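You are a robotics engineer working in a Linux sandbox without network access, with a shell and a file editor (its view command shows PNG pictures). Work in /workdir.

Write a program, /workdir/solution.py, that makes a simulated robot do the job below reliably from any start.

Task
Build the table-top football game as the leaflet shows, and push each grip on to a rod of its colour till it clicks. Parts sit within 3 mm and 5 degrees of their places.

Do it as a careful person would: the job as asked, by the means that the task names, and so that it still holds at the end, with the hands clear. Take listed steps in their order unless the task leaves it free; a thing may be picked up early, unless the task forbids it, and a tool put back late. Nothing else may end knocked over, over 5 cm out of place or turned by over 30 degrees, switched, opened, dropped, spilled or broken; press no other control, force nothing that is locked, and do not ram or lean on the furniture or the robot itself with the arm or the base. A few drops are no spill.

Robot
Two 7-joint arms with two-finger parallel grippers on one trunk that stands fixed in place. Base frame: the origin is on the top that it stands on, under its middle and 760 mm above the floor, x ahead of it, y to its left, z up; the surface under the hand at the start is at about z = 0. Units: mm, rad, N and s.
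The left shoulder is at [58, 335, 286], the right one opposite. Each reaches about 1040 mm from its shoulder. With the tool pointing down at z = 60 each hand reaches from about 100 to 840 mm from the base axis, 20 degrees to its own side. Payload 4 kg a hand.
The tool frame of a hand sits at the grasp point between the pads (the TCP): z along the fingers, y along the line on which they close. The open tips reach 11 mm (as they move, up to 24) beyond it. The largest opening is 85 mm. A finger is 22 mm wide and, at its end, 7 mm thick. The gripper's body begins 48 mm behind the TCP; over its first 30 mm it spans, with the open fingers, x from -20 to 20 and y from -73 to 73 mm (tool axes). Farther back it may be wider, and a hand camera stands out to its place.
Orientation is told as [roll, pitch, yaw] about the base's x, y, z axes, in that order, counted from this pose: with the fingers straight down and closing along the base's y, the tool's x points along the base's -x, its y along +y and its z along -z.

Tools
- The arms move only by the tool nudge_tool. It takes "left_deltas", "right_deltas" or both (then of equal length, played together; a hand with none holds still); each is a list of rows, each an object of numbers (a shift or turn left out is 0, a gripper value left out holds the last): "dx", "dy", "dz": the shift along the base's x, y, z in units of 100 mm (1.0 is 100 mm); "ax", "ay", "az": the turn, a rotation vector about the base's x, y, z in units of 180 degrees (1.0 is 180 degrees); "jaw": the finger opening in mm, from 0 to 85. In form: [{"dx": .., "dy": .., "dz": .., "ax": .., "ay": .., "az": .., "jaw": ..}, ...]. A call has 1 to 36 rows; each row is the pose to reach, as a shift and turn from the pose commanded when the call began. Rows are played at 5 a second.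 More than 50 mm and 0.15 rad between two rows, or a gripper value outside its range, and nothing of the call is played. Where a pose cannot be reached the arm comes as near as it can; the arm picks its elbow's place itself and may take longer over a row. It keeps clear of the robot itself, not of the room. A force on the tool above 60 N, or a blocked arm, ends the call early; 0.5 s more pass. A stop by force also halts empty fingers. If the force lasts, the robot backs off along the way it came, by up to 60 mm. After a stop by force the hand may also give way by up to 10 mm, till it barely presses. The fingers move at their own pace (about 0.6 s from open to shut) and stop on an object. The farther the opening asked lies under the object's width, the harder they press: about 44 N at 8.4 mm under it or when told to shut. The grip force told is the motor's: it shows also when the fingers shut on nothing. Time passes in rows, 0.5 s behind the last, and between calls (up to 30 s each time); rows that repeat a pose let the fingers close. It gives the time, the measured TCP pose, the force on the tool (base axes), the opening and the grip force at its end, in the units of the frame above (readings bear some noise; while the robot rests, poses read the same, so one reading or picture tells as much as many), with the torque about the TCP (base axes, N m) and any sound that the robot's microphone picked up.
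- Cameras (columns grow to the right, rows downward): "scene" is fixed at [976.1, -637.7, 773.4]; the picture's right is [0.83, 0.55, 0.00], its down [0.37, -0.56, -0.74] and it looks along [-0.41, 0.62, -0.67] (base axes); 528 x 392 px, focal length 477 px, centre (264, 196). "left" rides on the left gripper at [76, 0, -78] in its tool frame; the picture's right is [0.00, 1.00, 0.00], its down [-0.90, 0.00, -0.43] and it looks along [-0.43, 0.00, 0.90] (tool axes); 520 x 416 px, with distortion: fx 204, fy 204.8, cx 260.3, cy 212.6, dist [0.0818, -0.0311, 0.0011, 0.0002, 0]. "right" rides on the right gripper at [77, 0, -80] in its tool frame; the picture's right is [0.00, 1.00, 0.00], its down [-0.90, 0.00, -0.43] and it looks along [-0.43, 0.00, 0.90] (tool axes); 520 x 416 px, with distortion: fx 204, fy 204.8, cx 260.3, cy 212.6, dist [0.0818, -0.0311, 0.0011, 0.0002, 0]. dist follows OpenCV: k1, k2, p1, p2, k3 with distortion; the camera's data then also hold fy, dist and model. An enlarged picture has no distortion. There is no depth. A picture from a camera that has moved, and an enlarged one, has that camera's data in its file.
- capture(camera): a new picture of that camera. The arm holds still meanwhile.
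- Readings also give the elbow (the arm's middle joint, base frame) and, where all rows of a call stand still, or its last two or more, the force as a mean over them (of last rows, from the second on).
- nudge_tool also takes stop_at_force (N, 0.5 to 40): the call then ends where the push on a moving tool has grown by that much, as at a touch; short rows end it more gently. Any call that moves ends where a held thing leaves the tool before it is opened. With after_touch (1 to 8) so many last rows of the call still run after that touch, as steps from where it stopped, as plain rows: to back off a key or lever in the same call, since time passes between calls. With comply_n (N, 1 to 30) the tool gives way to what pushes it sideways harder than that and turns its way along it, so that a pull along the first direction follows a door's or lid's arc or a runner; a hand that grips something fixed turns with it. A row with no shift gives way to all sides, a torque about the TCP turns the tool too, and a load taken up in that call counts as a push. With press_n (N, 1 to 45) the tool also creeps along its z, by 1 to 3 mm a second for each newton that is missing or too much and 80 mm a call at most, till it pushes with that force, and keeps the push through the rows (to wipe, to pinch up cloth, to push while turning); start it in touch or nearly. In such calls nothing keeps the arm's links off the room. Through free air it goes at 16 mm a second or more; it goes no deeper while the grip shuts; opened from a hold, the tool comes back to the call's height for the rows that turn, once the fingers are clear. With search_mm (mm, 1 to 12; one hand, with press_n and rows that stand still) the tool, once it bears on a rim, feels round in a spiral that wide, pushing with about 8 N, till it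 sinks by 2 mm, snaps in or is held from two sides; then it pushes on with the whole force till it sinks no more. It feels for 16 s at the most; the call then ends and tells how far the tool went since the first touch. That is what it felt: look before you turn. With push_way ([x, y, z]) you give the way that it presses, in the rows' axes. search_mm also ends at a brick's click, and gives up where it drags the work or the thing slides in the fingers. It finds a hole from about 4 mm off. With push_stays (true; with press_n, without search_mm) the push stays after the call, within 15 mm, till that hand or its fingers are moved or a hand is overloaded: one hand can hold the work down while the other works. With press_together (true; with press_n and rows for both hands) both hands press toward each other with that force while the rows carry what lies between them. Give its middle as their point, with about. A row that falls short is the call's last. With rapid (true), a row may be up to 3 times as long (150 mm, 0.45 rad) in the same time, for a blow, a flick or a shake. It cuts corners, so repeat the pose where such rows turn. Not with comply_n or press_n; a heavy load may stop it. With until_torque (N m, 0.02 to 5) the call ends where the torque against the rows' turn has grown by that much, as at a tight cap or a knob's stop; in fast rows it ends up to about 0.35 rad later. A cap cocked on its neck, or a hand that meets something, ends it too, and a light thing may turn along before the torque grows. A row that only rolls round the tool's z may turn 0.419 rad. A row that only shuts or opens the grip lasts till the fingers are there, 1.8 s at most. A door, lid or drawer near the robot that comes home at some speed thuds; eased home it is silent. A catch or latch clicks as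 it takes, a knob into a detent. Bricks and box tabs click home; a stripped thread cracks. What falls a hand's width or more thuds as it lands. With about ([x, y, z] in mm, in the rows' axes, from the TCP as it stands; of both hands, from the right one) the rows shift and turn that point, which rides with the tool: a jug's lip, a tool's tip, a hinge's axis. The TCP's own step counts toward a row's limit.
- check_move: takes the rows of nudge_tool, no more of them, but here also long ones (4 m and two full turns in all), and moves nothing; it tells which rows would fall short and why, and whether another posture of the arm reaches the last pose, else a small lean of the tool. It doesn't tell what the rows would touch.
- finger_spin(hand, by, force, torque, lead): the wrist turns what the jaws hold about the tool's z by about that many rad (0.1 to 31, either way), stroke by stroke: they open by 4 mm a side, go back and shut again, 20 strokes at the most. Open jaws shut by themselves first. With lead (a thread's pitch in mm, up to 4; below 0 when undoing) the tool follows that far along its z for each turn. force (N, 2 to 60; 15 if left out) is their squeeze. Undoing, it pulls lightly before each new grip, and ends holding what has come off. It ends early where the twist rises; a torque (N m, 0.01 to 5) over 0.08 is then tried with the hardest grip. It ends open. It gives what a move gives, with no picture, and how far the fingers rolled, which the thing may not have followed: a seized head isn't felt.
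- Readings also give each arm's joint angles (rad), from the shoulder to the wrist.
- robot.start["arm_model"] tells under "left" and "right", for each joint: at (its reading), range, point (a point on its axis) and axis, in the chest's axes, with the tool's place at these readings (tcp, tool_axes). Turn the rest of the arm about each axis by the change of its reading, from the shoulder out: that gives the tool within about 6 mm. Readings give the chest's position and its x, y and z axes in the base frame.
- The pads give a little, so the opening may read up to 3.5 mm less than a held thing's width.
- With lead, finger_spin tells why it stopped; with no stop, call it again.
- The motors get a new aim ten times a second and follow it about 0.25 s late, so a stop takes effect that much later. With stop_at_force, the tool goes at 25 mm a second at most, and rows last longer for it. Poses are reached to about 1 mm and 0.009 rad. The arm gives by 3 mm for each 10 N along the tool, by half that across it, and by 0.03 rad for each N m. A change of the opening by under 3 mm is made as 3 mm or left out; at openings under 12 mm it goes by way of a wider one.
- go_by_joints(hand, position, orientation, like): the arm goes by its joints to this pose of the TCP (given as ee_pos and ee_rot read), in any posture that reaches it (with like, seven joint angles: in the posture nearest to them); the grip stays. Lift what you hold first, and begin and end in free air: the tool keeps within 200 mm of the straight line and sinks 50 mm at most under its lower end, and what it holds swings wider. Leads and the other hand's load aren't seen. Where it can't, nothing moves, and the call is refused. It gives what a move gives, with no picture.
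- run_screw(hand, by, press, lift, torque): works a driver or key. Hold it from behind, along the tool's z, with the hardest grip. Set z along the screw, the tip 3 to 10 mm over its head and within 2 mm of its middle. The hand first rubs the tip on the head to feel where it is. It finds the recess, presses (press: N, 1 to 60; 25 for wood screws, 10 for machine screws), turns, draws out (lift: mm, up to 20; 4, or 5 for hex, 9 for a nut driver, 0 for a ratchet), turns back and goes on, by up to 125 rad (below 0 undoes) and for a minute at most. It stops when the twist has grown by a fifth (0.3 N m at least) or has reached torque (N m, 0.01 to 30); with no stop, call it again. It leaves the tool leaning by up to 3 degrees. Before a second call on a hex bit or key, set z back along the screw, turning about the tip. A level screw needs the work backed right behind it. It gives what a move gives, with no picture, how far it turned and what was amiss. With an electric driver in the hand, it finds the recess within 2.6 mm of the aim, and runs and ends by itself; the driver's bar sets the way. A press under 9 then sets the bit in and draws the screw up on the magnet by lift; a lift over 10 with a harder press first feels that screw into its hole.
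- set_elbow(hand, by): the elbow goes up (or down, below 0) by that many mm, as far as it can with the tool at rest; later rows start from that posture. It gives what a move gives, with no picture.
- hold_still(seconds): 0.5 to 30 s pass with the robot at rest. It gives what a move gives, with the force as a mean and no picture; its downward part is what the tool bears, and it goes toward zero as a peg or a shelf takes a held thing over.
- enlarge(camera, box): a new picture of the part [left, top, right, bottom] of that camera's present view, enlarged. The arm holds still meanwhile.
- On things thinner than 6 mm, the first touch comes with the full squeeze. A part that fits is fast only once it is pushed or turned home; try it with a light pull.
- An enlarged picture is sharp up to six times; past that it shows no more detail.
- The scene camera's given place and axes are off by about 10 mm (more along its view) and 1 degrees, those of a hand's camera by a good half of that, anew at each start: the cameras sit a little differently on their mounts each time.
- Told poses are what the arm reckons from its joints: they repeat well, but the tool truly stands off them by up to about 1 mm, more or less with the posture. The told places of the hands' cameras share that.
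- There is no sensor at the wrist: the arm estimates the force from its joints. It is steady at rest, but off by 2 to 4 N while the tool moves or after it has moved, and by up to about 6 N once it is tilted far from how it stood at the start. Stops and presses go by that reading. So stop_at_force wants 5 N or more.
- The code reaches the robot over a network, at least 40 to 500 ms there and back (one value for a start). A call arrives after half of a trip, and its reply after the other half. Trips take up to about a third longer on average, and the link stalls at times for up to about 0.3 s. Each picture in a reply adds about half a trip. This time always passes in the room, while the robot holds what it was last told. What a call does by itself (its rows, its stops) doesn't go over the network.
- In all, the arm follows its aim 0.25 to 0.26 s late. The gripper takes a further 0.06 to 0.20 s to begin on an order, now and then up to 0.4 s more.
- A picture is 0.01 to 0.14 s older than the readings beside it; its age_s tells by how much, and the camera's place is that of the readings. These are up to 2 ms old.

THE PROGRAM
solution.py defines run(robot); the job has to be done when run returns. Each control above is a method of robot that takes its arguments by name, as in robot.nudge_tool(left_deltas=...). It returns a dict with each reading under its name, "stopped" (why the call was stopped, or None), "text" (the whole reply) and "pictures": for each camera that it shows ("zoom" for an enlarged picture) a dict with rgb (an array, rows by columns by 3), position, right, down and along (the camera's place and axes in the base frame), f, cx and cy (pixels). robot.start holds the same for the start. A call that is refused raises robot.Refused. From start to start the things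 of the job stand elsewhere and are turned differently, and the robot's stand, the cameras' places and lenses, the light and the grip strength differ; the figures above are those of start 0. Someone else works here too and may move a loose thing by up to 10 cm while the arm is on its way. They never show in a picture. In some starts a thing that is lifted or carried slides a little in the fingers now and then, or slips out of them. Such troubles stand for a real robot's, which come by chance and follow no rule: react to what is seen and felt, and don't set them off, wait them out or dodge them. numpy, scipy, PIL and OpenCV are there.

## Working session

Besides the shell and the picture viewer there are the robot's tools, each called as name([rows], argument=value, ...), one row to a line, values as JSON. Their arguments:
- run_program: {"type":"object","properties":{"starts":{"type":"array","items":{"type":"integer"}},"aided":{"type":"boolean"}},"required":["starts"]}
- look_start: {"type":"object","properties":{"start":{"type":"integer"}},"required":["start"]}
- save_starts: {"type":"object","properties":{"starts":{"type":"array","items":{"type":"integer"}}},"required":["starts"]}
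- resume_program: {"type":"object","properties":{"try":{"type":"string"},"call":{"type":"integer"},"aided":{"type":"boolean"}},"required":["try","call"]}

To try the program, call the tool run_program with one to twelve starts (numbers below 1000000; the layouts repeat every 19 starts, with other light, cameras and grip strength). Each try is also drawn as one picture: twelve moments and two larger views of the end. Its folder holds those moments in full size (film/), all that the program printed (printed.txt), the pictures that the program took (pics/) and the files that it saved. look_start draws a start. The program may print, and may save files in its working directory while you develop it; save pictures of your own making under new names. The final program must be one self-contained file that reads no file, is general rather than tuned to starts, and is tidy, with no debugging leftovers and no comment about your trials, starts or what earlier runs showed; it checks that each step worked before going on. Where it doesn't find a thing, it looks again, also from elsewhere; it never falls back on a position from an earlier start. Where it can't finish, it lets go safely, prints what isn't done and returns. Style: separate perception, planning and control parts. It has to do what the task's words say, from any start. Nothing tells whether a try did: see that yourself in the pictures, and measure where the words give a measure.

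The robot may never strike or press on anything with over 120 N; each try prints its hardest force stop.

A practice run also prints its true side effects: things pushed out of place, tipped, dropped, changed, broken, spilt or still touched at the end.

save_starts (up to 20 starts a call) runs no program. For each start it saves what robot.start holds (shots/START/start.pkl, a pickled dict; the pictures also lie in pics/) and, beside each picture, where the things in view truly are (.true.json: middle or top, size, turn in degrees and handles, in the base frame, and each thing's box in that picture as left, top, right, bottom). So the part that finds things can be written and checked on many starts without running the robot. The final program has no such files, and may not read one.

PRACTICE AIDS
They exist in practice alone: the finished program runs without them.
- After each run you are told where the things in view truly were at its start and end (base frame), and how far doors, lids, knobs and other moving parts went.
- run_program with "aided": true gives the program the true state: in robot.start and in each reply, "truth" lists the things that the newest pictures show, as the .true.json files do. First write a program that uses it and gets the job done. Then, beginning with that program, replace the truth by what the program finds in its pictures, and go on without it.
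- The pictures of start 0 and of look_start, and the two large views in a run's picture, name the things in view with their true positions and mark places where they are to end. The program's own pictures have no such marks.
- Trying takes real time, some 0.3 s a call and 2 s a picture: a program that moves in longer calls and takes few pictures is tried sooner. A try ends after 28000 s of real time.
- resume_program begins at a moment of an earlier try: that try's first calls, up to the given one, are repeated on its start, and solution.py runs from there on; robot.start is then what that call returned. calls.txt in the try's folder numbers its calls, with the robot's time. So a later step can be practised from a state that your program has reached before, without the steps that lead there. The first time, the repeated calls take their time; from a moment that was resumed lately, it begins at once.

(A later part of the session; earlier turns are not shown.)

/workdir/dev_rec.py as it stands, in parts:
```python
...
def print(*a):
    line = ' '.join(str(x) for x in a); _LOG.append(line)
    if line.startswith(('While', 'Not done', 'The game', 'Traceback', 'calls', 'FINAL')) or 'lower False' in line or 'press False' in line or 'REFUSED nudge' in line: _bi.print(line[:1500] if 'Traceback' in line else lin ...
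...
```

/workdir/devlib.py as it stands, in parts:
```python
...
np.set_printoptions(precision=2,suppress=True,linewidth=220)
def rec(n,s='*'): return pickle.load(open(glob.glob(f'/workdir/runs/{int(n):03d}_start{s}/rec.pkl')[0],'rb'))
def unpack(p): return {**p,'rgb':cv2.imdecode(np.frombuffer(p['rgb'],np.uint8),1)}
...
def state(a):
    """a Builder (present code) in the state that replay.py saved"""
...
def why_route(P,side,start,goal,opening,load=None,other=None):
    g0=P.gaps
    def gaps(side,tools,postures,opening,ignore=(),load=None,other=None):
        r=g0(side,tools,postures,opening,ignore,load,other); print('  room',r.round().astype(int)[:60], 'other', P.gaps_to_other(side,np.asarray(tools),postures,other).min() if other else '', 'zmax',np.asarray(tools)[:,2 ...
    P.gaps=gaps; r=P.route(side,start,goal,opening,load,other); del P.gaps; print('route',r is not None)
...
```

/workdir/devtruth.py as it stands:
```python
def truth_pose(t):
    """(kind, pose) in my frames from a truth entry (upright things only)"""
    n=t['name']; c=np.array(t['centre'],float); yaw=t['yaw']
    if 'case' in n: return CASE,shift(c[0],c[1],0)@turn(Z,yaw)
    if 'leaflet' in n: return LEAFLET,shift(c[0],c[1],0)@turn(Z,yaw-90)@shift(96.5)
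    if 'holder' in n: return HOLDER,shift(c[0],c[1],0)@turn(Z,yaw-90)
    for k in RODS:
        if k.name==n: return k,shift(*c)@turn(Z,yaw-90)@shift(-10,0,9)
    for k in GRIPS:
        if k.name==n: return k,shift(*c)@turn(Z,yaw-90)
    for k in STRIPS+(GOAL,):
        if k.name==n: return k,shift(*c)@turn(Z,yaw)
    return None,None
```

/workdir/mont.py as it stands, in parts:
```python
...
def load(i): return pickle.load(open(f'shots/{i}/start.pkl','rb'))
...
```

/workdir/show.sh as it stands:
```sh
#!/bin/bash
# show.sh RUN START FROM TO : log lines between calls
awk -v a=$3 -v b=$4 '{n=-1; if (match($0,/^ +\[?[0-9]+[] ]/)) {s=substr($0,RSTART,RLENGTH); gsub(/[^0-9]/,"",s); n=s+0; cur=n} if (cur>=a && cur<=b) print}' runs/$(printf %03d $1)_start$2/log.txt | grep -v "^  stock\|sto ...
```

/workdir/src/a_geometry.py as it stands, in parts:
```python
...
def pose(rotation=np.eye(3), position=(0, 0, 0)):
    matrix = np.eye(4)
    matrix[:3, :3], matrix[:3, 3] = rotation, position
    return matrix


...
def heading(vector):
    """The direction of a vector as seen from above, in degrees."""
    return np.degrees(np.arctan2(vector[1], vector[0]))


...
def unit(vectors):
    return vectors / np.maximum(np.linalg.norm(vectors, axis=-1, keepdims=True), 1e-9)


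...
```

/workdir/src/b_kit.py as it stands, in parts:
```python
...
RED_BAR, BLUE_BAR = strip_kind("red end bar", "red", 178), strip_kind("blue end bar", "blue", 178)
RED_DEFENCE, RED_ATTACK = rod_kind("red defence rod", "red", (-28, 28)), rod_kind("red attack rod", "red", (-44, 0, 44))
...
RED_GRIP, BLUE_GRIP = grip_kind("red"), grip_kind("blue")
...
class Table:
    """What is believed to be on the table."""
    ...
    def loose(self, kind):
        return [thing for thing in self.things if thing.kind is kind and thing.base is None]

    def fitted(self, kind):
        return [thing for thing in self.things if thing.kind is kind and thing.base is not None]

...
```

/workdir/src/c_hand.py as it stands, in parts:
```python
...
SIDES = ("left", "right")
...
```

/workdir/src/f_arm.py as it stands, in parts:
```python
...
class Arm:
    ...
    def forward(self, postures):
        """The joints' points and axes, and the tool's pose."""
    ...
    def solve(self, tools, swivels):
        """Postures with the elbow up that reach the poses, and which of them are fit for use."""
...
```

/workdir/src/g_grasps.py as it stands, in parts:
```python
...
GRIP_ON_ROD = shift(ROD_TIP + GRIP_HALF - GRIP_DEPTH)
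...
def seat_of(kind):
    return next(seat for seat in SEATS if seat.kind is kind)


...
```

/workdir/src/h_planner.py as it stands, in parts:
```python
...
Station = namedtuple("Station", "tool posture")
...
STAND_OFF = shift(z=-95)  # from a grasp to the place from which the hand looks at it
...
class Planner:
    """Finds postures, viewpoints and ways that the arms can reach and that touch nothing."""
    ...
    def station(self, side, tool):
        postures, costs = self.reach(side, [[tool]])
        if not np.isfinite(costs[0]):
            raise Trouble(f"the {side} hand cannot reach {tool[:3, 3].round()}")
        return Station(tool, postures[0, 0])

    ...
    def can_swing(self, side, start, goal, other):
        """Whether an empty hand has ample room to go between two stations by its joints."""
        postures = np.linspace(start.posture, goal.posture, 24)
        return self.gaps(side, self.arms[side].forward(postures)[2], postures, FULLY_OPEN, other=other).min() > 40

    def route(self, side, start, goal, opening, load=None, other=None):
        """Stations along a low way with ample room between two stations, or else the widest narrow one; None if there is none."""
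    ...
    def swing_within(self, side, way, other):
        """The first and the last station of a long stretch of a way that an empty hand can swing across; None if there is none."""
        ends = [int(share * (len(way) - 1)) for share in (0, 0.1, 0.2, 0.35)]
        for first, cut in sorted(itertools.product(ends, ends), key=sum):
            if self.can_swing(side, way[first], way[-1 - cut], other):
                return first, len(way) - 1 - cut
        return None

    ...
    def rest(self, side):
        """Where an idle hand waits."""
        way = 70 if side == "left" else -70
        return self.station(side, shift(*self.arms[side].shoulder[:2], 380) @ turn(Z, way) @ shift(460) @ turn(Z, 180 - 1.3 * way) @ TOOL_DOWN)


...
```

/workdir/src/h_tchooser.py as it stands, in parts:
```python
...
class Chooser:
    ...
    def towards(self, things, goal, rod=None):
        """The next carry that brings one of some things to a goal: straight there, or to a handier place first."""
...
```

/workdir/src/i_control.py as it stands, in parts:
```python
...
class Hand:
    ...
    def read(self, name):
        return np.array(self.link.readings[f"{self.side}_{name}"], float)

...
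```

run_program(starts=[42,19], aided=true)

```text
start 42: the program ran to its end; ended at 782 s after 285 calls; force stops 0; side effects: none; picture: runs/027_start42/film.png
truly, at the start (base frame, mm): football game case middle [495.0, -389.0, 41.0], turned 45.0 degrees; red defence rod middle [186.0, -572.0, 34.0], turned 51.0 degrees; blue attack rod middle [228.0, -489.0, 34.0], turned -129.0 degrees; red attack rod middle [158.0, -607.0, 34.0], turned 51.0 degrees; blue defence rod middle [199.0, -524.0, 34.0], turned -129.0 degrees; goal middle [584.0, -3.0, 21.0], turned 45.0 degrees; side rail middle [693.0, -258.0, 6.0], turned 132.0 degrees; red end bar middle [776.0, -200.0, 6.0], turned 126.0 degrees; goal middle [652.0, 30.0, 21.0], turned 52.0 degrees; side rail middle [689.0, -195.0, 6.0], turned 135.0 degrees; blue end bar middle [828.0, -152.0, 6.0], turned 140.0 degrees; red grip middle [597.0, -528.0, 8.0], turned 37.0 degrees; blue grip middle [270.0, -436.0, 8.0], turned -135.0 degrees; red grip middle [535.0, -572.0, 8.0], turned 25.0 degrees; blue grip middle [396.0, -311.0, 8.0], turned -102.0 degrees; football game leaflet middle [308.0, -169.0, 133.0], turned 44.0 degrees
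truly, at the end (base frame, mm): football game case middle [495.0, -389.0, 41.0], turned 45.0 degrees; red defence rod middle [439.0, -460.0, 40.0], turned 45.0 degrees; blue attack rod middle [467.0, -403.0, 40.0], turned -135.0 degrees; red attack rod middle [523.0, -375.0, 40.0], turned 45.0 degrees; blue defence rod middle [551.0, -318.0, 40.0], turned -135.0 degrees; goal middle [387.0, -497.0, 33.0], turned -135.0 degrees; side rail middle [551.0, -446.0, 60.0], turned 45.0 degrees; red end bar middle [776.0, -200.0, 6.0], turned 126.0 degrees; goal middle [603.0, -281.0, 33.0], turned 45.0 degrees; side rail middle [438.0, -333.0, 60.0], turned 45.0 degrees; blue end bar middle [600.0, -50.0, 6.0], turned 135.0 degrees; red grip middle [597.0, -528.0, 8.0], turned 37.0 degrees; blue grip middle [270.0, -436.0, 8.0], turned -135.0 degrees; red grip middle [500.0, 75.0, 8.0], turned 135.0 degrees; blue grip middle [424.0, 151.0, 8.0], turned -45.0 degrees; football game leaflet middle [308.0, -169.0, 133.0], turned 44.0 degrees
While fitting the blue end bar: the left hand has no clear way to [220. 767. 380.].
While looking over the table: the left hand has no clear way to [220. 767. 380.].
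While looking over the table: the left hand has no clear way to [220. 767. 380.].
While looking over the table: the left hand has no clear way to [220. 767. 380.].
While looking over the table: the left hand has no clear way to [220. 767. 380.].
While looking over the table: the left hand has no clear way to [220. 767. 380.].
While looking over the table: the left hand has no clear way to [220. 767. 380.].
Not done: fitting the blue end bar; fitting the red end bar; pushing a grip on to the red 
calls 285 cpu 175

start 19: the program ran to its end; ended at 902 s after 385 calls; force stops 0; side effects: none; picture: runs/027_start19/film.png
truly, at the start (base frame, mm): football game case middle [525.0, 25.0, 41.0], turned 90.0 degrees; red defence rod middle [443.0, -338.0, 34.0], turned 96.0 degrees; blue attack rod middle [414.0, -251.0, 34.0], turned -84.0 degrees; red attack rod middle [447.0, -383.0, 34.0], turned 96.0 degrees; blue defence rod middle [418.0, -296.0, 34.0], turned -84.0 degrees; goal middle [334.0, 385.0, 21.0], turned 104.0 degrees; side rail middle [684.0, 91.0, 6.0], turned -74.0 degrees; red end bar middle [599.0, 367.0, 6.0], turned 174.0 degrees; goal middle [438.0, 404.0, 21.0], turned 79.0 degrees; side rail middle [530.0, 311.0, 6.0], turned 178.0 degrees; blue end bar middle [607.0, 428.0, 6.0], turned -171.0 degrees; red grip middle [700.0, -101.0, 8.0], turned 97.0 degrees; blue grip middle [403.0, -161.0, 8.0], turned -83.0 degrees; red grip middle [668.0, -196.0, 8.0], turned 80.0 degrees; blue grip middle [371.0, -40.0, 8.0], turned -79.0 degrees; football game leaflet middle [235.0, 35.0, 133.0], turned 89.0 degrees
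truly, at the end (base frame, mm): football game case middle [525.0, 25.0, 41.0], turned 90.0 degrees; red defence rod middle [535.0, -65.0, 40.0], turned 90.0 degrees; blue attack rod middle [515.0, -5.0, 40.0], turned -90.0 degrees; red attack rod middle [535.0, 55.0, 40.0], turned 90.0 degrees; blue defence rod middle [515.0, 115.0, 40.0], turned -90.0 degrees; goal middle [525.0, 178.0, 33.0], turned 90.0 degrees; side rail middle [446.0, 25.0, 60.0], turned -90.0 degrees; red end bar middle [525.0, -117.0, 72.0], turned 180.0 degrees; goal middle [525.0, -128.0, 33.0], turned -90.0 degrees; side rail middle [605.0, 25.0, 60.0], turned 90.0 degrees; blue end bar middle [525.0, 168.0, 72.0], turned -180.0 degrees; red grip middle [652.0, -65.0, 49.0], turned 90.0 degrees; blue grip middle [398.0, 115.0, 49.0], turned -90.0 degrees; red grip middle [652.0, 55.0, 49.0], turned 90.0 degrees; blue grip middle [398.0, -5.0, 49.0], turned -90.0 degrees
The game is built.
calls 385 cpu 127
```

```bash
cd /workdir; export OMP_NUM_THREADS=1; ./show.sh 27 42 265 290 200 | head -20; cat > /tmp/r1.py <<'E'
exec(open('devlib.py').read())
B=state('27:42:285'); P=B.planner; H=B.crew.hands['left']
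st=H.station(); print(st.tool, st.posture)
goal=P.rest('left'); print(goal.posture)
print('first',P.arms['left'].solve(st.tool[None],st.posture[2]))
why_route(P,'left',st,goal,85,None,B.crew.hands['right'].station())
R=rec(27,42)
for k in range(272,286): n,kw,r=R['log'][k-1]; print(k,n,np.round(r.get('left_ee_pos',0)),np.round(r.get('left_joint angles',0),2),np.round(r.get('left_elbow',0)))
print([(t.kind.name,t.pose[:3,3].round(),round(heading(t.pose[:3,0]))) for t in B.table.things if t.base is None])
E
python3 /tmp/r1.py | cut -c1-150; cp solution.py /tmp/sol_dev.py; cat > solution.py <<'E'
def run(robot):
    print(robot.start["text"][:1800])
E
```

```text
 266 check_load side rail s0.71 v0.59 d[-0. -0.2 -1. -0. -0.5 0.1] err(0.5 -1.4 -3.0|0.0 tilt 1)
 lower True [-0.3 0.03 -0.6 ] [0.2 0.5 0.2]
 271 sits side rail s0.67 v0.86 d[ 0. -0.1 0.1 0. -0. 0.1] err(0.8 -1.3 0.2|0.0)
== fitting the blue end bar call 271 t 746
 274 best_from blue end bar s0.89 v1.00 d[-0.3 1. -0.6 0. -0. -0.1] err(-0.5 -0.4 -0.9|-0.3)
 274 best_from blue end bar s0.91 v1.00 d[-0.3 1. -0.6 0. -0. -0.1] err(-0.5 -0.4 -0.9|-0.3)
 took left cost 3.8 lean 35 open +14 width 16.0 to [600. -50. 6.]
 280 check_load blue end bar s0.84 v0.79 d[ 0.3 -0.2 0.2 -0. 0.2 0.2] err(-0.4 0.4 -0.6|0.1)
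 lower True [ 0.5 0.18 -1.34] [ 0.4 -0.1 0.8]
While fitting the blue end bar: the left hand has no clear way to [220. 767. 380.].
While looking over the table: the left hand has no clear way to [220. 767. 380.].
While looking over the table: the left hand has no clear way to [220. 767. 380.].
While looking over the table: the left hand has no clear way to [220. 767. 380.].
While looking over the table: the left hand has no clear way to [220. 767. 380.].
While looking over the table: the left hand has no clear way to [220. 767. 380.].
While looking over the table: the left hand has no clear way to [220. 767. 380.].
Not done: fitting the blue end bar; fitting the red end bar; pushing a grip on to the red defence rod; pushing a grip on to the red attack rod; pushing a grip on to the blue defence rod; pushing a gri
calls 285 cpu 175
saved at 285
[[  0.58  -0.71   0.4  529.98]
 [ -0.58  -0.7   -0.41  20.48]
 [  0.57   0.    -0.82 107.89]
 [  0.     0.     0.     1.  ]] [ 0.28  0.62 -0.28  2.02  0.35 -0.06 -0.02]
[-1.41  0.39 -0.3   1.16  0.11  1.61  1.5 ]
first (array([[ 0.29,  0.62, -0.28,  2.02, -2.81,  0.06,  3.13]]), array([False]))
route False
272 go_by_joints [220. 767. 379.] [-1.38  0.39 -0.26  1.16  0.1   1.61  1.51] [ 85. 486. 676.]
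273 go_by_joints [753. -86. 108.] [ 0.38  1.03 -0.27  1.05  0.19  0.48  0.11] [396. 203. 504.]
274 enlarge 0 0 0
275 nudge_tool [ 794. -122.   30.] [ 0.43  1.28 -0.26  0.73  0.19  0.55  0.13] [428. 167. 409.]
276 nudge_tool [ 794. -122.   30.] [ 0.43  1.28 -0.26  0.73  0.19  0.55  0.13] [428. 167. 409.]
277 nudge_tool [ 794. -122.   75.] [ 0.43  1.22 -0.27  0.73  0.19  0.61  0.13] [420. 171. 434.]
278 nudge_tool [568. -17.  76.] [ 0.37  0.75 -0.22  1.87  0.33 -0.06 -0.04] [328. 232. 595.]
279 set_elbow [568. -17.  76.] [ 0.37  0.75 -0.22  1.87  0.33 -0.06 -0.04] [327. 232. 596.]
280 enlarge 0 0 0
281 nudge_tool [567. -17.  39.] [ 0.41  0.82 -0.17  1.88  0.32 -0.15 -0.03] [345. 213. 573.]
282 nudge_tool [568. -17.  30.] [ 0.41  0.84 -0.16  1.88  0.32 -0.17 -0.02] [349. 209. 566.]
283 nudge_tool [568. -17.  29.] [ 0.41  0.84 -0.17  1.87  0.32 -0.15 -0.02] [350. 210. 566.]
284 nudge_tool [530.  21. 108.] [ 0.28  0.62 -0.28  2.02  0.35 -0.06 -0.02] [294. 267. 630.]
285 nudge_tool [530.  21. 108.] [ 0.28  0.62 -0.28  2.02  0.35 -0.06 -0.02] [294. 267. 630.]
[('case', array([ 496., -390.,   -0.]), 45), ('leaflet', array([ 376., -239.,   -2.]), -46), ('rod holder', array([ 193., -549.,    0.]), 141), ('red 
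```

resume_program(try="026_start42", call=422, aided=true)

```text
start 42: the program ran to its end; ended at 1081 s after 0 calls; force stops 0; side effects: kicker red defence grip is still touched; kicker leaflet is still touched; picture: runs/028_start42/film.png
truly, at the start (base frame, mm): football game case middle [495.0, -389.0, 41.0], turned 45.0 degrees; red defence rod middle [186.0, -572.0, 34.0], turned 51.0 degrees; blue attack rod middle [228.0, -489.0, 34.0], turned -129.0 degrees; red attack rod middle [158.0, -607.0, 34.0], turned 51.0 degrees; blue defence rod middle [199.0, -524.0, 34.0], turned -129.0 degrees; goal middle [584.0, -3.0, 21.0], turned 45.0 degrees; side rail middle [693.0, -258.0, 6.0], turned 132.0 degrees; red end bar middle [776.0, -200.0, 6.0], turned 126.0 degrees; goal middle [652.0, 30.0, 21.0], turned 52.0 degrees; side rail middle [689.0, -195.0, 6.0], turned 135.0 degrees; blue end bar middle [828.0, -152.0, 6.0], turned 140.0 degrees; red grip middle [597.0, -528.0, 8.0], turned 37.0 degrees; blue grip middle [270.0, -436.0, 8.0], turned -135.0 degrees; red grip middle [535.0, -572.0, 8.0], turned 25.0 degrees; blue grip middle [396.0, -311.0, 8.0], turned -102.0 degrees; football game leaflet middle [308.0, -169.0, 133.0], turned 44.0 degrees
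truly, at the end (base frame, mm): football game case middle [495.0, -389.0, 41.0], turned 45.0 degrees; red defence rod middle [438.0, -460.0, 40.0], turned 45.0 degrees; blue attack rod middle [468.0, -404.0, 40.0], turned -135.0 degrees; red attack rod middle [524.0, -375.0, 40.0], turned 45.0 degrees; blue defence rod middle [551.0, -318.0, 40.0], turned -135.0 degrees; goal middle [387.0, -497.0, 33.0], turned -135.0 degrees; side rail middle [551.0, -445.0, 60.0], turned 45.0 degrees; red end bar middle [395.0, -490.0, 72.0], turned 135.0 degrees; goal middle [604.0, -281.0, 33.0], turned 45.0 degrees; side rail middle [438.0, -333.0, 60.0], turned 45.0 degrees; blue end bar middle [596.0, -287.0, 72.0], turned 135.0 degrees; red grip middle [540.0, -562.0, 49.0], turned 45.0 degrees; blue grip middle [270.0, -436.0, 8.0], turned -135.0 degrees; red grip middle [498.0, 75.0, 8.0], turned -45.0 degrees; blue grip middle [423.0, 151.0, 8.0], turned 135.0 degrees; football game leaflet middle [304.0, -205.0, 134.0], turned 39.0 degrees
time: 1081.2
left_ee_pos: [466.5, -113.4, 172.1]
left_ee_rot: [0.141, 0.077, -0.204]
left_ft_force: [8.1, 5.1, -3.8]
left_torque: [-0.29, 0.09, -0.25]
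left_width: 85.3
left_gripper_force: 0.4
left_joint angles: [0.614, 1.04, -0.785, 0.808, 0.679, 1.639, 2.197]
left_elbow: [359.1, 128.1, 501.9]
right_ee_pos: [541.3, -565.9, 68.2]
right_ee_rot: [-0.003, 0.002, -0.793]
right_ft_force: [-1.0, 0.6, 1.5]
right_torque: [-0.13, -0.05, -0.13]
right_width: 15.6
right_gripper_force: 37.3
right_joint angles: [-0.648, 0.822, -0.337, 1.482, 0.319, 0.894, 2.559]
right_elbow: [301.1, -519.9, 574.0]
the right upper arm leant on something, up to 40 N
chest position: [-0.1, -0.1, 285.9]
chest axes: [[1.0, -0.0003, -0.0001], [0.0003, 1.0, 0.0], [0.0001, 0.0, 1.0]]
stops so far: 1
stopped (right hand): the arm was blocked (upper arm on something outside); the commanded pose is now the measured one
```

```bash
cd /workdir; export OMP_NUM_THREADS=1; cp /tmp/sol_dev.py solution.py; cat > /tmp/r9.py <<'E'
exec(open('devlib.py').read())
B=state('27:42:285'); P=B.planner; A=P.arms['left']
q0=np.array([-1.38,0.39,-0.26,1.16,0.1,1.61,1.51]); q=np.array([0.614,1.04,-0.785,0.808,0.679,1.639,2.197])
Q=np.array([q0+(q-q0)*s for s in np.arange(0,1.45,0.1)]); T=A.forward(Q)[2]
for a,t,g in zip(Q,T,P.gaps('left',T,Q,85)): print(a,t[:3,3].round(),t[:3,2],round(g))
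for k in (417,418,420): 
    import os
    f='runs/026_start42/pics/%03d_zoom.json'%k
    if os.path.exists(f): print(k,open(f).read()[:300])
# how far do joint-linear swings stray from the straight line, and were they refused?
for d in sorted(glob.glob('runs/02[57]_start*')):
    R=pickle.load(open(d+'/rec.pkl','rb')); cur=dict(R['start']); PP=Planner(R['start'],Table()); out=[]
    for n,kw,r in R['log']:
        if n=='go_by_joints':
            s=kw['hand']; a=np.array(cur[s+'_joint angles']); b=np.array(kw['like']); T=PP.arms[s].forward(np.linspace(a,b,30))[2][:,:3,3]
            u=unit(T[-1]-T[0]); rel=T-T[0]; dev=np.linalg.norm(rel-np.clip(rel@u,0,np.linalg.norm(T[-1]-T[0]))[:,None]*u,axis=1).max()
            if isinstance(r,str): out.append('REF%.0f'%dev)
            elif dev>170 or np.abs(r[s+'_joint angles']-b).max()>0.3: out.append('%.0f/%.1f/%.1fs'%(dev,np.abs(r[s+'_joint angles']-b).max(),0))
        if isinstance(r,dict): cur.update(r)
    print(d,' '.join(o.replace('/0.0s','') for o in out))
E
python3 /tmp/r9.py | cut -c1-420; grep -h "go_by_joints" runs/02[57]*/log.txt | cut -c1-200 | sed 's/\[[0-9]*//' | sort | uniq -c | sort -rn | head
```

```text
[-1.38  0.39 -0.26  1.16  0.1   1.61  1.51] [220. 768. 377.] [-0.   -0.01 -1.  ] 60
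[-1.18  0.46 -0.31  1.12  0.16  1.61  1.58] [314. 740. 360.] [-0.04 -0.01 -1.  ] 60
[-0.98  0.52 -0.36  1.09  0.22  1.62  1.65] [403. 691. 341.] [-0.07 -0.   -1.  ] 60
[-0.78  0.59 -0.42  1.05  0.27  1.62  1.72] [482. 623. 323.] [-0.09  0.01 -1.  ] 60
[-0.58  0.65 -0.47  1.02  0.33  1.62  1.78] [546. 536. 303.] [-0.1   0.04 -0.99] 60
[-0.38  0.72 -0.52  0.98  0.39  1.62  1.85] [592. 436. 283.] [-0.11  0.06 -0.99] 60
[-0.18  0.78 -0.58  0.95  0.45  1.63  1.92] [616. 325. 263.] [-0.1   0.08 -0.99] 60
[ 0.02  0.85 -0.63  0.91  0.51  1.63  1.99] [616. 209. 241.] [-0.09  0.11 -0.99] 60
[ 0.22  0.91 -0.68  0.88  0.56  1.63  2.06] [590.  93. 219.] [-0.08  0.13 -0.99] 60
[ 0.41  0.98 -0.73  0.84  0.62  1.64  2.13] [540. -16. 196.] [-0.06  0.14 -0.99] 37
[ 0.61  1.04 -0.79  0.81  0.68  1.64  2.2 ] [ 467. -113.  173.] [-0.05  0.15 -0.99] 17
[ 0.81  1.1  -0.84  0.77  0.74  1.64  2.27] [ 374. -193.  148.] [-0.03  0.16 -0.99] 2
[ 1.01  1.17 -0.89  0.74  0.79  1.64  2.33] [ 265. -252.  123.] [-0.01  0.17 -0.98] -36
[ 1.21  1.24 -0.94  0.7   0.85  1.65  2.4 ] [ 145. -287.   97.] [ 0.01  0.18 -0.98] -606
[ 1.41  1.3  -1.    0.67  0.91  1.65  2.47] [  21. -295.   69.] [ 0.04  0.19 -0.98] -78
420 {"position": [651.8, -342.2, 265.3], "right": [-0.7089, -0.7053, 0.001], "down": [-0.6365, 0.6403, 0.43], "along": [-0.304, 0.3041, -0.9028], "f": 450.8, "cx": 265.8, "cy": 270.2, "age_s": 0.039}
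runs/025_start21 173/0.0 260/0.0 201/0.0 201/0.0 173/0.0 217/0.0 273/0.0 214/0.0 272/0.0 206/0.0 255/0.0 222/0.0 205/0.0 180/0.0 177/0.0 245/0.0 223/0.1 223/0.0 208/0.0
runs/025_start22 204/0.0 287/0.0 179/0.0 184/0.0 200/0.0 191/0.0 211/0.0 233/0.0 298/0.0 252/0.0 175/0.0 238/0.0 212/0.0 251/0.0 251/0.0 198/0.0 229/0.0 211/0.0
runs/025_start23 246/0.0 392/0.0 355/0.0 294/0.0 294/0.0 395/0.0 183/0.0
runs/025_start24 186/0.0 265/0.0 194/0.0 198/0.0 179/0.0 279/0.0 189/0.0 232/0.0 218/0.0 221/0.0 214/0.0 336/0.0 183/0.0 334/0.0 184/0.0 179/0.0 178/0.0 175/0.0 205/0.0
runs/025_start26 186/0.0 244/0.0 207/0.0 215/0.0 273/0.0 218/0.0 273/0.0 249/0.0 214/0.0 198/0.0 197/0.0 189/0.0 309/0.0 234/0.0 197/0.0 212/0.0
runs/025_start32 216/0.0 348/0.0 274/0.0 269/0.0 254/0.0 187/0.0 403/0.0 330/0.0 277/0.0 301/0.0 293/0.0 321/0.0 297/0.0
runs/025_start34 403/0.0 350/0.0 294/0.0 293/0.0 274/0.0 230/0.0 292/0.0 290/0.0 341/0.0 222/0.0 273/0.0 250/0.0 366/0.1 182/0.0 222/0.0 401/0.0 403/0.0 358/0.0 447/0.0 285/0.1 268/0.0 374/0.0 378/0.0
runs/027_start19 178/0.0 254/0.0 200/0.0 202/0.0 173/0.0 275/0.0 214/0.0 272/0.0 198/0.1 257/0.0 223/0.0 205/0.0 180/0.0 178/0.0 245/0.0 255/0.0 226/0.0 228/0.0 203/0.0 208/0.0
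runs/027_start42 244/0.0 391/0.0 350/0.0 295/0.0 293/0.0 396/0.0 183/0.0 226/0.0 172/0.0 221/0.0 255/0.0 224/0.0 254/0.0 285/0.0
```

```bash
cd /workdir; export OMP_NUM_THREADS=1; cat > /tmp/r10.py <<'E'
exec(open('devlib.py').read())
B=state('27:42:285'); P=B.planner; A=P.arms['left']; T=B.table
for k in (BLUE_BAR,RED_BAR):
    t=T.loose(k)[0]; t.pose=T.case.pose@seat_of(k).pose; t.base=T.case
rod=T.fitted(RED_DEFENCE)[0]
c=B.chooser.towards(T.loose(RED_GRIP),rod.pose@GRIP_ON_ROD,rod); print(c.side,c.cost,c.goal[:3,3])
goal=P.station('left',rod.pose@c.brace.tool@STAND_OFF); print(goal.tool,goal.posture)
other=Station(P.arms['right'].forward(np.array([[-0.648,0.822,-0.337,1.482,0.319,0.894,2.559]]))[2][0],np.array([-0.648,0.822,-0.337,1.482,0.319,0.894,2.559]))
st=P.rest('left'); print(P.can_swing('left',st,goal,other))
way=P.route('left',st,goal,85,None,other); sw=P.swing_within('left',way,other); print(len(way),sw)
for i in range(0,len(way),5): print(i,way[i].tool[:3,3].round(),way[i].posture)
print(way[sw[1]].tool[:3,3],way[sw[1]].posture)
Q=np.linspace(way[sw[0]].posture,way[sw[1]].posture,12); TT=A.forward(Q)[2]
for a,t,g in zip(Q,TT,P.gaps('left',TT,Q,85)): print(a,t[:3,3].round(),round(g))
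E
python3 /tmp/r10.py
```

```text
right 1.266322830224267 [ 521.81 -543.31   49.04]
[[  -0.72    0.69   -0.    359.93]
 [   0.66    0.69   -0.29 -348.77]
 [  -0.2    -0.21   -0.96  153.97]
 [   0.      0.      0.      1.  ]] [ 0.84  1.13 -0.9   0.76  0.74  1.2   2.5 ]
True
92 (0, 91)
0 [220. 767. 380.] [-1.41  0.39 -0.3   1.16  0.11  1.61  1.5 ]
5 [229. 700. 396.] [-1.39  0.23 -0.34  1.32  0.09  1.59  1.65]
10 [237. 633. 412.] [-1.37  0.08 -0.37  1.44  0.05  1.6   1.81]
15 [245. 566. 428.] [-1.33 -0.05 -0.41  1.52 -0.    1.63  1.96]
20 [254. 499. 444.] [-1.29 -0.18 -0.44  1.56 -0.06  1.69  2.1 ]
25 [262. 432. 460.] [-1.21 -0.27 -0.48  1.56 -0.12  1.76  2.19]
30 [271. 364. 460.] [-1.06 -0.34 -0.52  1.58 -0.17  1.77  2.22]
35 [279. 297. 460.] [-0.78 -0.34 -0.55  1.58 -0.17  1.76  2.12]
40 [288. 229. 460.] [-0.42 -0.26 -0.59  1.54 -0.12  1.71  1.96]
45 [296. 162. 460.] [-0.1  -0.15 -0.63  1.48 -0.03  1.66  1.82]
50 [305.  94. 460.] [ 0.15 -0.01 -0.66  1.39  0.06  1.63  1.77]
55 [313.  26. 460.] [ 0.34  0.13 -0.7   1.27  0.16  1.61  1.77]
60 [321. -34. 441.] [ 0.46  0.26 -0.73  1.21  0.25  1.56  1.83]
65 [327. -85. 395.] [ 0.53  0.37 -0.76  1.25  0.32  1.43  1.88]
70 [ 333. -136.  349.] [ 0.59  0.49 -0.79  1.25  0.41  1.32  1.95]
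75 [ 340. -187.  302.] [ 0.64  0.63 -0.81  1.21  0.5   1.25  2.03]
80 [ 346. -237.  256.] [ 0.69  0.78 -0.84  1.13  0.59  1.2   2.13]
85 [ 352. -288.  210.] [ 0.75  0.93 -0.87  1.    0.68  1.18  2.27]
90 [ 359. -339.  163.] [ 0.83  1.1  -0.89  0.81  0.73  1.19  2.45]
[ 359.93 -348.77  153.97] [ 0.84  1.13 -0.9   0.76  0.74  1.2   2.5 ]
[-1.41  0.39 -0.3   1.16  0.11  1.61  1.5 ] [220. 767. 380.] 60
[-1.2   0.45 -0.35  1.12  0.17  1.57  1.59] [325. 747. 362.] 60
[-1.    0.52 -0.41  1.09  0.23  1.54  1.68] [428. 701. 343.] 60
[-0.79  0.59 -0.46  1.05  0.28  1.5   1.77] [523. 629. 324.] 60
[-0.59  0.66 -0.52  1.02  0.34  1.46  1.86] [602. 531. 304.] 60
[-0.38  0.72 -0.57  0.98  0.4   1.42  1.95] [659. 413. 284.] 60
[-0.18  0.79 -0.63  0.94  0.46  1.39  2.04] [688. 279. 263.] 60
[ 0.03  0.86 -0.68  0.91  0.51  1.35  2.13] [686. 138. 242.] 60
[ 0.23  0.93 -0.74  0.87  0.57  1.31  2.23] [651.  -4. 221.] 60
[ 0.44  0.99 -0.79  0.83  0.63  1.27  2.32] [ 582. -137.  199.] 60
[ 0.64  1.06 -0.85  0.8   0.68  1.24  2.41] [ 484. -254.  177.] 60
[ 0.84  1.13 -0.9   0.76  0.74  1.2   2.5 ] [ 360. -349.  154.] 48
```

```bash
cd /workdir; export OMP_NUM_THREADS=1; cat > /tmp/r11.py <<'E'
exec(open('devlib.py').read())
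rows=[]; texts=set()
for d in sorted(glob.glob('runs/02[357]_start*')):
    R=pickle.load(open(d+'/rec.pkl','rb')); cur=dict(R['start']); PP=Planner(R['start'],Table())
    for n,kw,r in R['log']:
        if n=='go_by_joints' and isinstance(r,dict):
            s=kw['hand']; a=np.array(cur[s+'_joint angles']); b=np.array(r[s+'_joint angles']); T=PP.arms[s].forward(np.linspace(a,b,30))[2][:,:3,3]
            u=unit(T[-1]-T[0]); rel=T-T[0]; dev=np.linalg.norm(rel-np.clip(rel@u,0,np.linalg.norm(T[-1]-T[0]))[:,None]*u,axis=1).max()
            rows.append((dev,np.abs(a-b).max(),np.linalg.norm(np.diff(T,axis=0),axis=1).sum(),r['time']-cur['time'],np.abs(b-kw['like']).max(),min(T[0,2],T[-1,2])-T[:,2].min()))
            texts|={l[:120] for l in r['text'].split('\n') if not l.startswith(('time','left','right','chest','truth'))}
        if isinstance(r,dict): cur.update(r)
rows=np.array(rows); print(texts); print('like miss',np.percentile(rows[:,4],[50,90,99,100]),'sink',rows[:,5].max())
im=np.full((600,900,3),255,np.uint8)
for dev,dq,L,t,_,_ in rows: cv2.circle(im,(int(dq*170),int(600-t*70)),2,(0,0,255) if dev>200 else (255,0,0) if dev>100 else (0,150,0),-1)
im2=np.full((600,900,3),255,np.uint8)
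for dev,dq,L,t,_,_ in rows: cv2.circle(im2,(int(L*0.5),int(600-t*70)),2,(0,0,255) if dev>200 else (255,0,0) if dev>100 else (0,150,0),-1)
cv2.imwrite('v/a.png',np.hstack([im,im2]))
E
python3 /tmp/r11.py
```

```text
set()
like miss [0.02 0.05 0.16 0.2 ] sink 32.927906920284286
```

View /workdir/v/a.png

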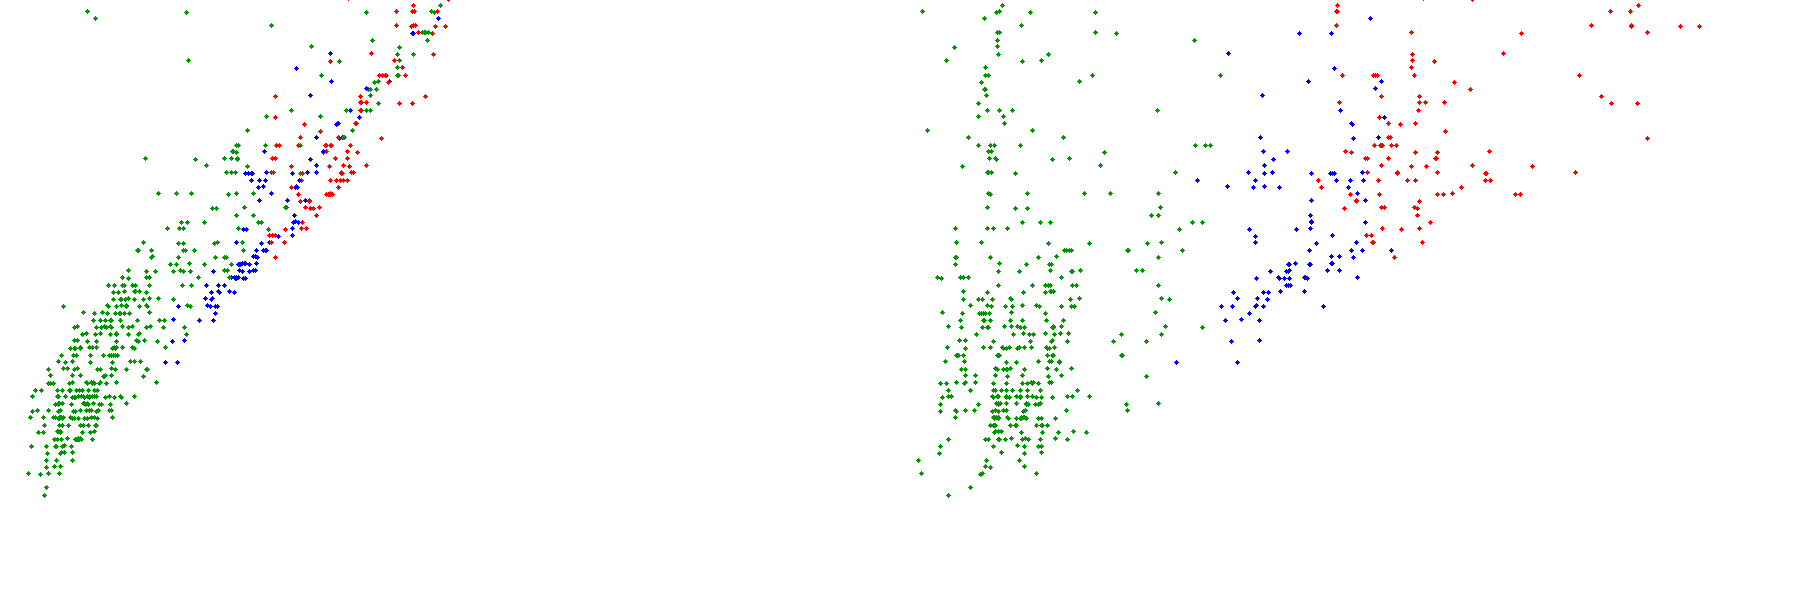

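```bash
cd /workdir; export OMP_NUM_THREADS=1; cat > /tmp/r12.py <<'E'
exec(open('devlib.py').read())
rows=[]
for d in sorted(glob.glob('runs/02[0-57]_start*/rec.pkl')):
    R=pickle.load(open(d,'rb')); cur=dict(R['start'])
    for k,(n,kw,r) in enumerate(R['log'],1):
        if n in ('nudge_tool','set_elbow') and isinstance(r,dict):
            for s in SIDES:
                a=np.array(cur[s+'_joint angles']); b=np.array(r[s+'_joint angles']); L=np.linalg.norm(np.subtract(r[s+'_ee_pos'],cur[s+'_ee_pos']))
                if L>60 or (n=='set_elbow' and kw['hand']==s): rows.append((a[2],b[2],L,b[5],n=='set_elbow',d[5:16],k,s,a,b))
        if isinstance(r,dict): cur.update(r)
A=np.array([r[:5] for r in rows],float)
for lo,hi in ((-3,-0.6),(-0.6,0),(0,0.6),(0.6,3)):
    m=(A[:,0]>lo)&(A[:,0]<=hi)&(A[:,4]==0)
    for l0,l1 in ((60,150),(150,2000)):
        mm=m&(A[:,2]>l0)&(A[:,2]<=l1)
        if mm.any(): print(lo,hi,l0,mm.sum(),'end swivel pct',np.percentile(A[mm,1],[0,5,50,95,100]),'change',np.percentile(np.abs(A[mm,1]-A[mm,0]),[50,90,100]))
print('low wrist',[(r[5],r[6],round(r[3],2)) for r in rows if r[3]<0.15][:20])
for r in rows:
    if r[4] or abs(r[0]-r[1])>0.45: print(r[5],r[6],r[7],'elbow' if r[4] else round(r[2]),r[8],r[9])
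E
python3 /tmp/r12.py | cut -c1-260 | head -50
```

```text
-3 -0.6 60 144 end swivel pct [-2.38 -1.11 -0.71 -0.57 -0.23] change [0.05 0.14 0.46]
-3 -0.6 150 27 end swivel pct [-1.89 -1.64 -0.75 -0.07 -0.02] change [0.14 0.52 0.73]
-0.6 0 60 1163 end swivel pct [-1.12 -0.54 -0.27 -0.11  0.6 ] change [0.04 0.1  0.9 ]
-0.6 0 150 343 end swivel pct [-1.54 -0.88 -0.29  0.35  1.5 ] change [0.14 0.63 1.88]
0 0.6 60 195 end swivel pct [-0.38 -0.    0.15  0.39  0.88] change [0.03 0.11 0.62]
0 0.6 150 32 end swivel pct [-0.93 -0.73  0.12  1.27  1.85] change [0.35 1.31 1.6 ]
0.6 3 60 19 end swivel pct [0.27 0.29 0.82 0.95 0.95] change [0.17 0.44 0.56]
0.6 3 150 7 end swivel pct [-0.06  0.01  0.38  1.33  1.59] change [0.74 0.78 0.81]
low wrist [('020_start12', 193, np.float64(0.05)), ('020_start12', 194, np.float64(0.12)), ('021_start15', 216, np.float64(-0.41)), ('021_start15', 217, np.float64(-0.34)), ('021_start15', 222, np.float64(-0.44)), ('021_start4/', 66, np.float64(-0.04)), ('023_
020_start1/ 45 left 344 [-0.33  0.39 -0.23  2.24  0.18  0.53 -1.66] [ 0.09  0.78 -0.92  1.58  0.67  1.13 -0.09]
020_start1/ 47 left elbow [ 0.2   0.9  -1.    1.37  0.76  1.28  0.33] [ 0.48  0.71 -0.37  1.39  0.27  1.09  0.68]
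020_start1/ 152 left 305 [-0.02  0.69 -0.27  1.75  0.26  0.74 -0.43] [ 0.19  0.46 -0.83  1.74  0.38  1.1   0.44]
020_start1/ 231 left 863 [ 0.69  0.64 -0.35  1.52  0.23  1.03  2.05] [-0.69  0.39  0.85  1.25 -0.29  1.62  1.9 ]
020_start1/ 233 left elbow [-0.72  0.42  0.86  1.2  -0.32  1.65  1.87] [-0.82  0.39  0.67  1.2  -0.24  1.62  1.81]
020_start1/ 234 right 69 [ 0.3   0.85 -0.34  1.06  0.26  1.27  2.55] [ 0.43  0.95  0.26  0.89 -0.22  1.46  0.15]
020_start1/ 235 right 71 [ 0.43  0.95  0.26  0.89 -0.22  1.46  0.15] [ 0.6   0.99  0.88  1.13 -0.72  1.34 -2.34]
020_start1/ 241 right 107 [ 0.61  1.04  0.88  1.22 -0.79  1.22 -2.4 ] [ 0.47  1.07  0.32  0.75 -0.27  1.51 -0.14]
020_start1/ 242 right 118 [ 0.47  1.07  0.32  0.75 -0.27  1.51 -0.14] [ 0.48  1.02 -0.16  0.7   0.13  1.44  2.43]
020_start1/ 276 left 750 [ 0.48  0.46 -0.32  1.83  0.18  0.89  2.26] [-0.74  0.38  0.75  1.25 -0.26  1.61  1.86]
020_start1/ 278 left elbow [-0.77  0.41  0.76  1.2  -0.28  1.63  1.84] [-0.79  0.4   0.72  1.2  -0.26  1.63  1.83]
020_start1/ 283 right elbow [ 1.11  0.46  0.54  2.01 -0.34  0.76 -0.14] [ 0.96  0.44  0.34  2.01 -0.21  0.73 -0.28]
020_start1/ 289 right elbow [ 1.21  0.51  0.38  1.74 -0.21  0.94 -0.74] [ 1.2   0.51  0.38  1.74 -0.21  0.94 -0.74]
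020_start1/ 293 right elbow [ 1.23  0.7   0.33  1.53 -0.26  0.95 -0.81] [ 1.23  0.7   0.33  1.53 -0.26  0.95 -0.81]
020_start1/ 322 right 920 [ 1.19  0.67  0.36  1.41 -0.24  1.11 -0.8 ] [ 1.21 -0.65  1.74  1.19  0.65  1.77  1.09]
020_start1/ 323 right elbow [ 1.21 -0.65  1.74  1.19  0.65  1.77  1.09] [ 1.43 -0.43  2.4   1.19  0.28  1.62  1.4 ]
020_start1/ 324 left 297 [ 0.24  0.75 -0.29  1.27  0.22  1.15 -0.55] [ 0.45  0.88 -0.92  1.48  0.74  1.16  1.19]
020_start1/ 326 left elbow [ 0.51  0.93 -0.98  1.45  0.81  1.19  1.45] [ 0.9   0.71 -0.2   1.47  0.16  0.97  1.92]
020_start1/ 330 left elbow [ 1.37  0.75  0.61  1.5  -0.47  1.04 -0.7 ] [ 1.18  0.7   0.28  1.49 -0.21  0.98 -0.91]
020_start1/ 342 right 745 [ 1.43 -0.43  2.4   1.19  0.29  1.62  1.4 ] [ 3.06 -1.22  1.59  1.11  1.08  1.94 -1.14]
020_start1/ 351 left 916 [ 1.17  0.7   0.25  1.5  -0.19  0.97 -0.93] [ 1.19 -0.56  1.85  1.26  0.54  1.69  1.13]
020_start1/ 353 left elbow [ 1.22 -0.59  1.86  1.2   0.57  1.72  1.16] [ 1.48 -0.4   2.52  1.19  0.23  1.62  1.45]
020_start1/ 376 left elbow [ 1.3   0.72  0.48  1.5  -0.37  1.01 -0.79] [ 1.26  0.71  0.41  1.5  -0.31  0.99 -0.84]
020_start1/ 382 left elbow [ 1.13  0.39  0.38  1.94 -0.19  0.84 -0.64] [ 1.13  0.39  0.38  1.94 -0.19  0.85 -0.64]
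020_start1/ 386 left elbow [ 1.15  0.53  0.34  1.88 -0.24  0.78 -0.67] [ 1.15  0.52  0.34  1.88 -0.24  0.78 -0.67]
020_start12 12 left 66 [ 1.23  0.56 -0.29  1.1   0.59  1.59 -1.76] [ 0.3   0.75 -1.12  1.07  0.28  1.5   1.03]
020_start12 14 left elbow [ 0.25  0.76 -1.16  1.1   0.29  1.47  1.15] [ 0.68  0.53 -0.12  1.12 -0.38  1.5   1.6 ]
020_start12 49 right 383 [ 0.57  1.11 -0.25  0.7   0.23  1.34  0.09] [ 0.36  0.48  0.36  1.8  -0.22  0.9  -1.76]
020_start12 51 right elbow [ 0.33  0.45  0.52  1.88 -0.28  0.89 -2.03] [ 0.1   0.42  0.18  1.87 -0.1   0.86 -2.21]
020_start12 66 right 428 [ 0.41  1.06 -0.29  0.91  0.3   0.78 -0.07] [-0.7   0.44 -0.77  1.92  0.    0.61  0.82]
020_start12 67 right elbow [-0.7   0.44 -0.77  1.92  0.    0.61  0.82] [-0.33  0.34 -0.25  1.93 -0.39  0.65  1.19]
020_start12 151 right 788 [ 0.18  0.83 -0.33  1.26  0.28  1.1   1.79] [-1.02  0.36  0.34  1.19 -0.12  1.6   1.71]
020_start12 152 right elbow [-1.02  0.36  0.34  1.19 -0.12  1.6   1.71] [-1.02  0.36  0.34  1.19 -0.12  1.6   1.71]
020_start12 193 left 247 [ 0.51  1.23  0.38  0.67 -0.71  0.74 -2.54] [ 0.1   0.79 -0.34  1.81 -0.99  0.05 -1.66]
020_start12 194 left elbow [ 0.1   0.79 -0.34  1.81 -0.99  0.05 -1.66] [ 0.17  0.77 -0.23  1.82 -1.36  0.12 -1.33]
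020_start12 199 left 95 [-0.11  0.99 -0.69  1.81 -1.23 -0.23 -1.25] [ 0.11  0.63 -0.23  1.96 -1.37  0.16 -1.3 ]
020_start6/ 17 right 231 [ 0.2   0.61 -0.31  1.   -0.23  1.36  1.16] [ 1.08  0.16  0.17  1.66  0.42  1.4  -1.79]
020_start6/ 45 left 396 [-0.13  0.6  -0.27  1.84  0.46  0.85  0.87] [ 0.64  0.81  0.2   1.24 -0.33  1.03 -1.62]
020_start6/ 233 left 878 [ 0.69  0.65 -0.32  1.51  0.45  0.92  1.96] [-0.69  0.39  0.84  1.25 -0.28  1.61  1.88]
020_start6/ 235 left elbow [-0.74  0.43  0.84  1.19 -0.31  1.65  1.87] [-0.82  0.4   0.68  1.19 -0.25  1.63  1.81]
020_start6/ 253 left 675 [-0.82  0.4   0.68  1.19 -0.25  1.63  1.81] [ 0.48  0.52 -0.06  1.87  0.28  0.89  0.85]
```

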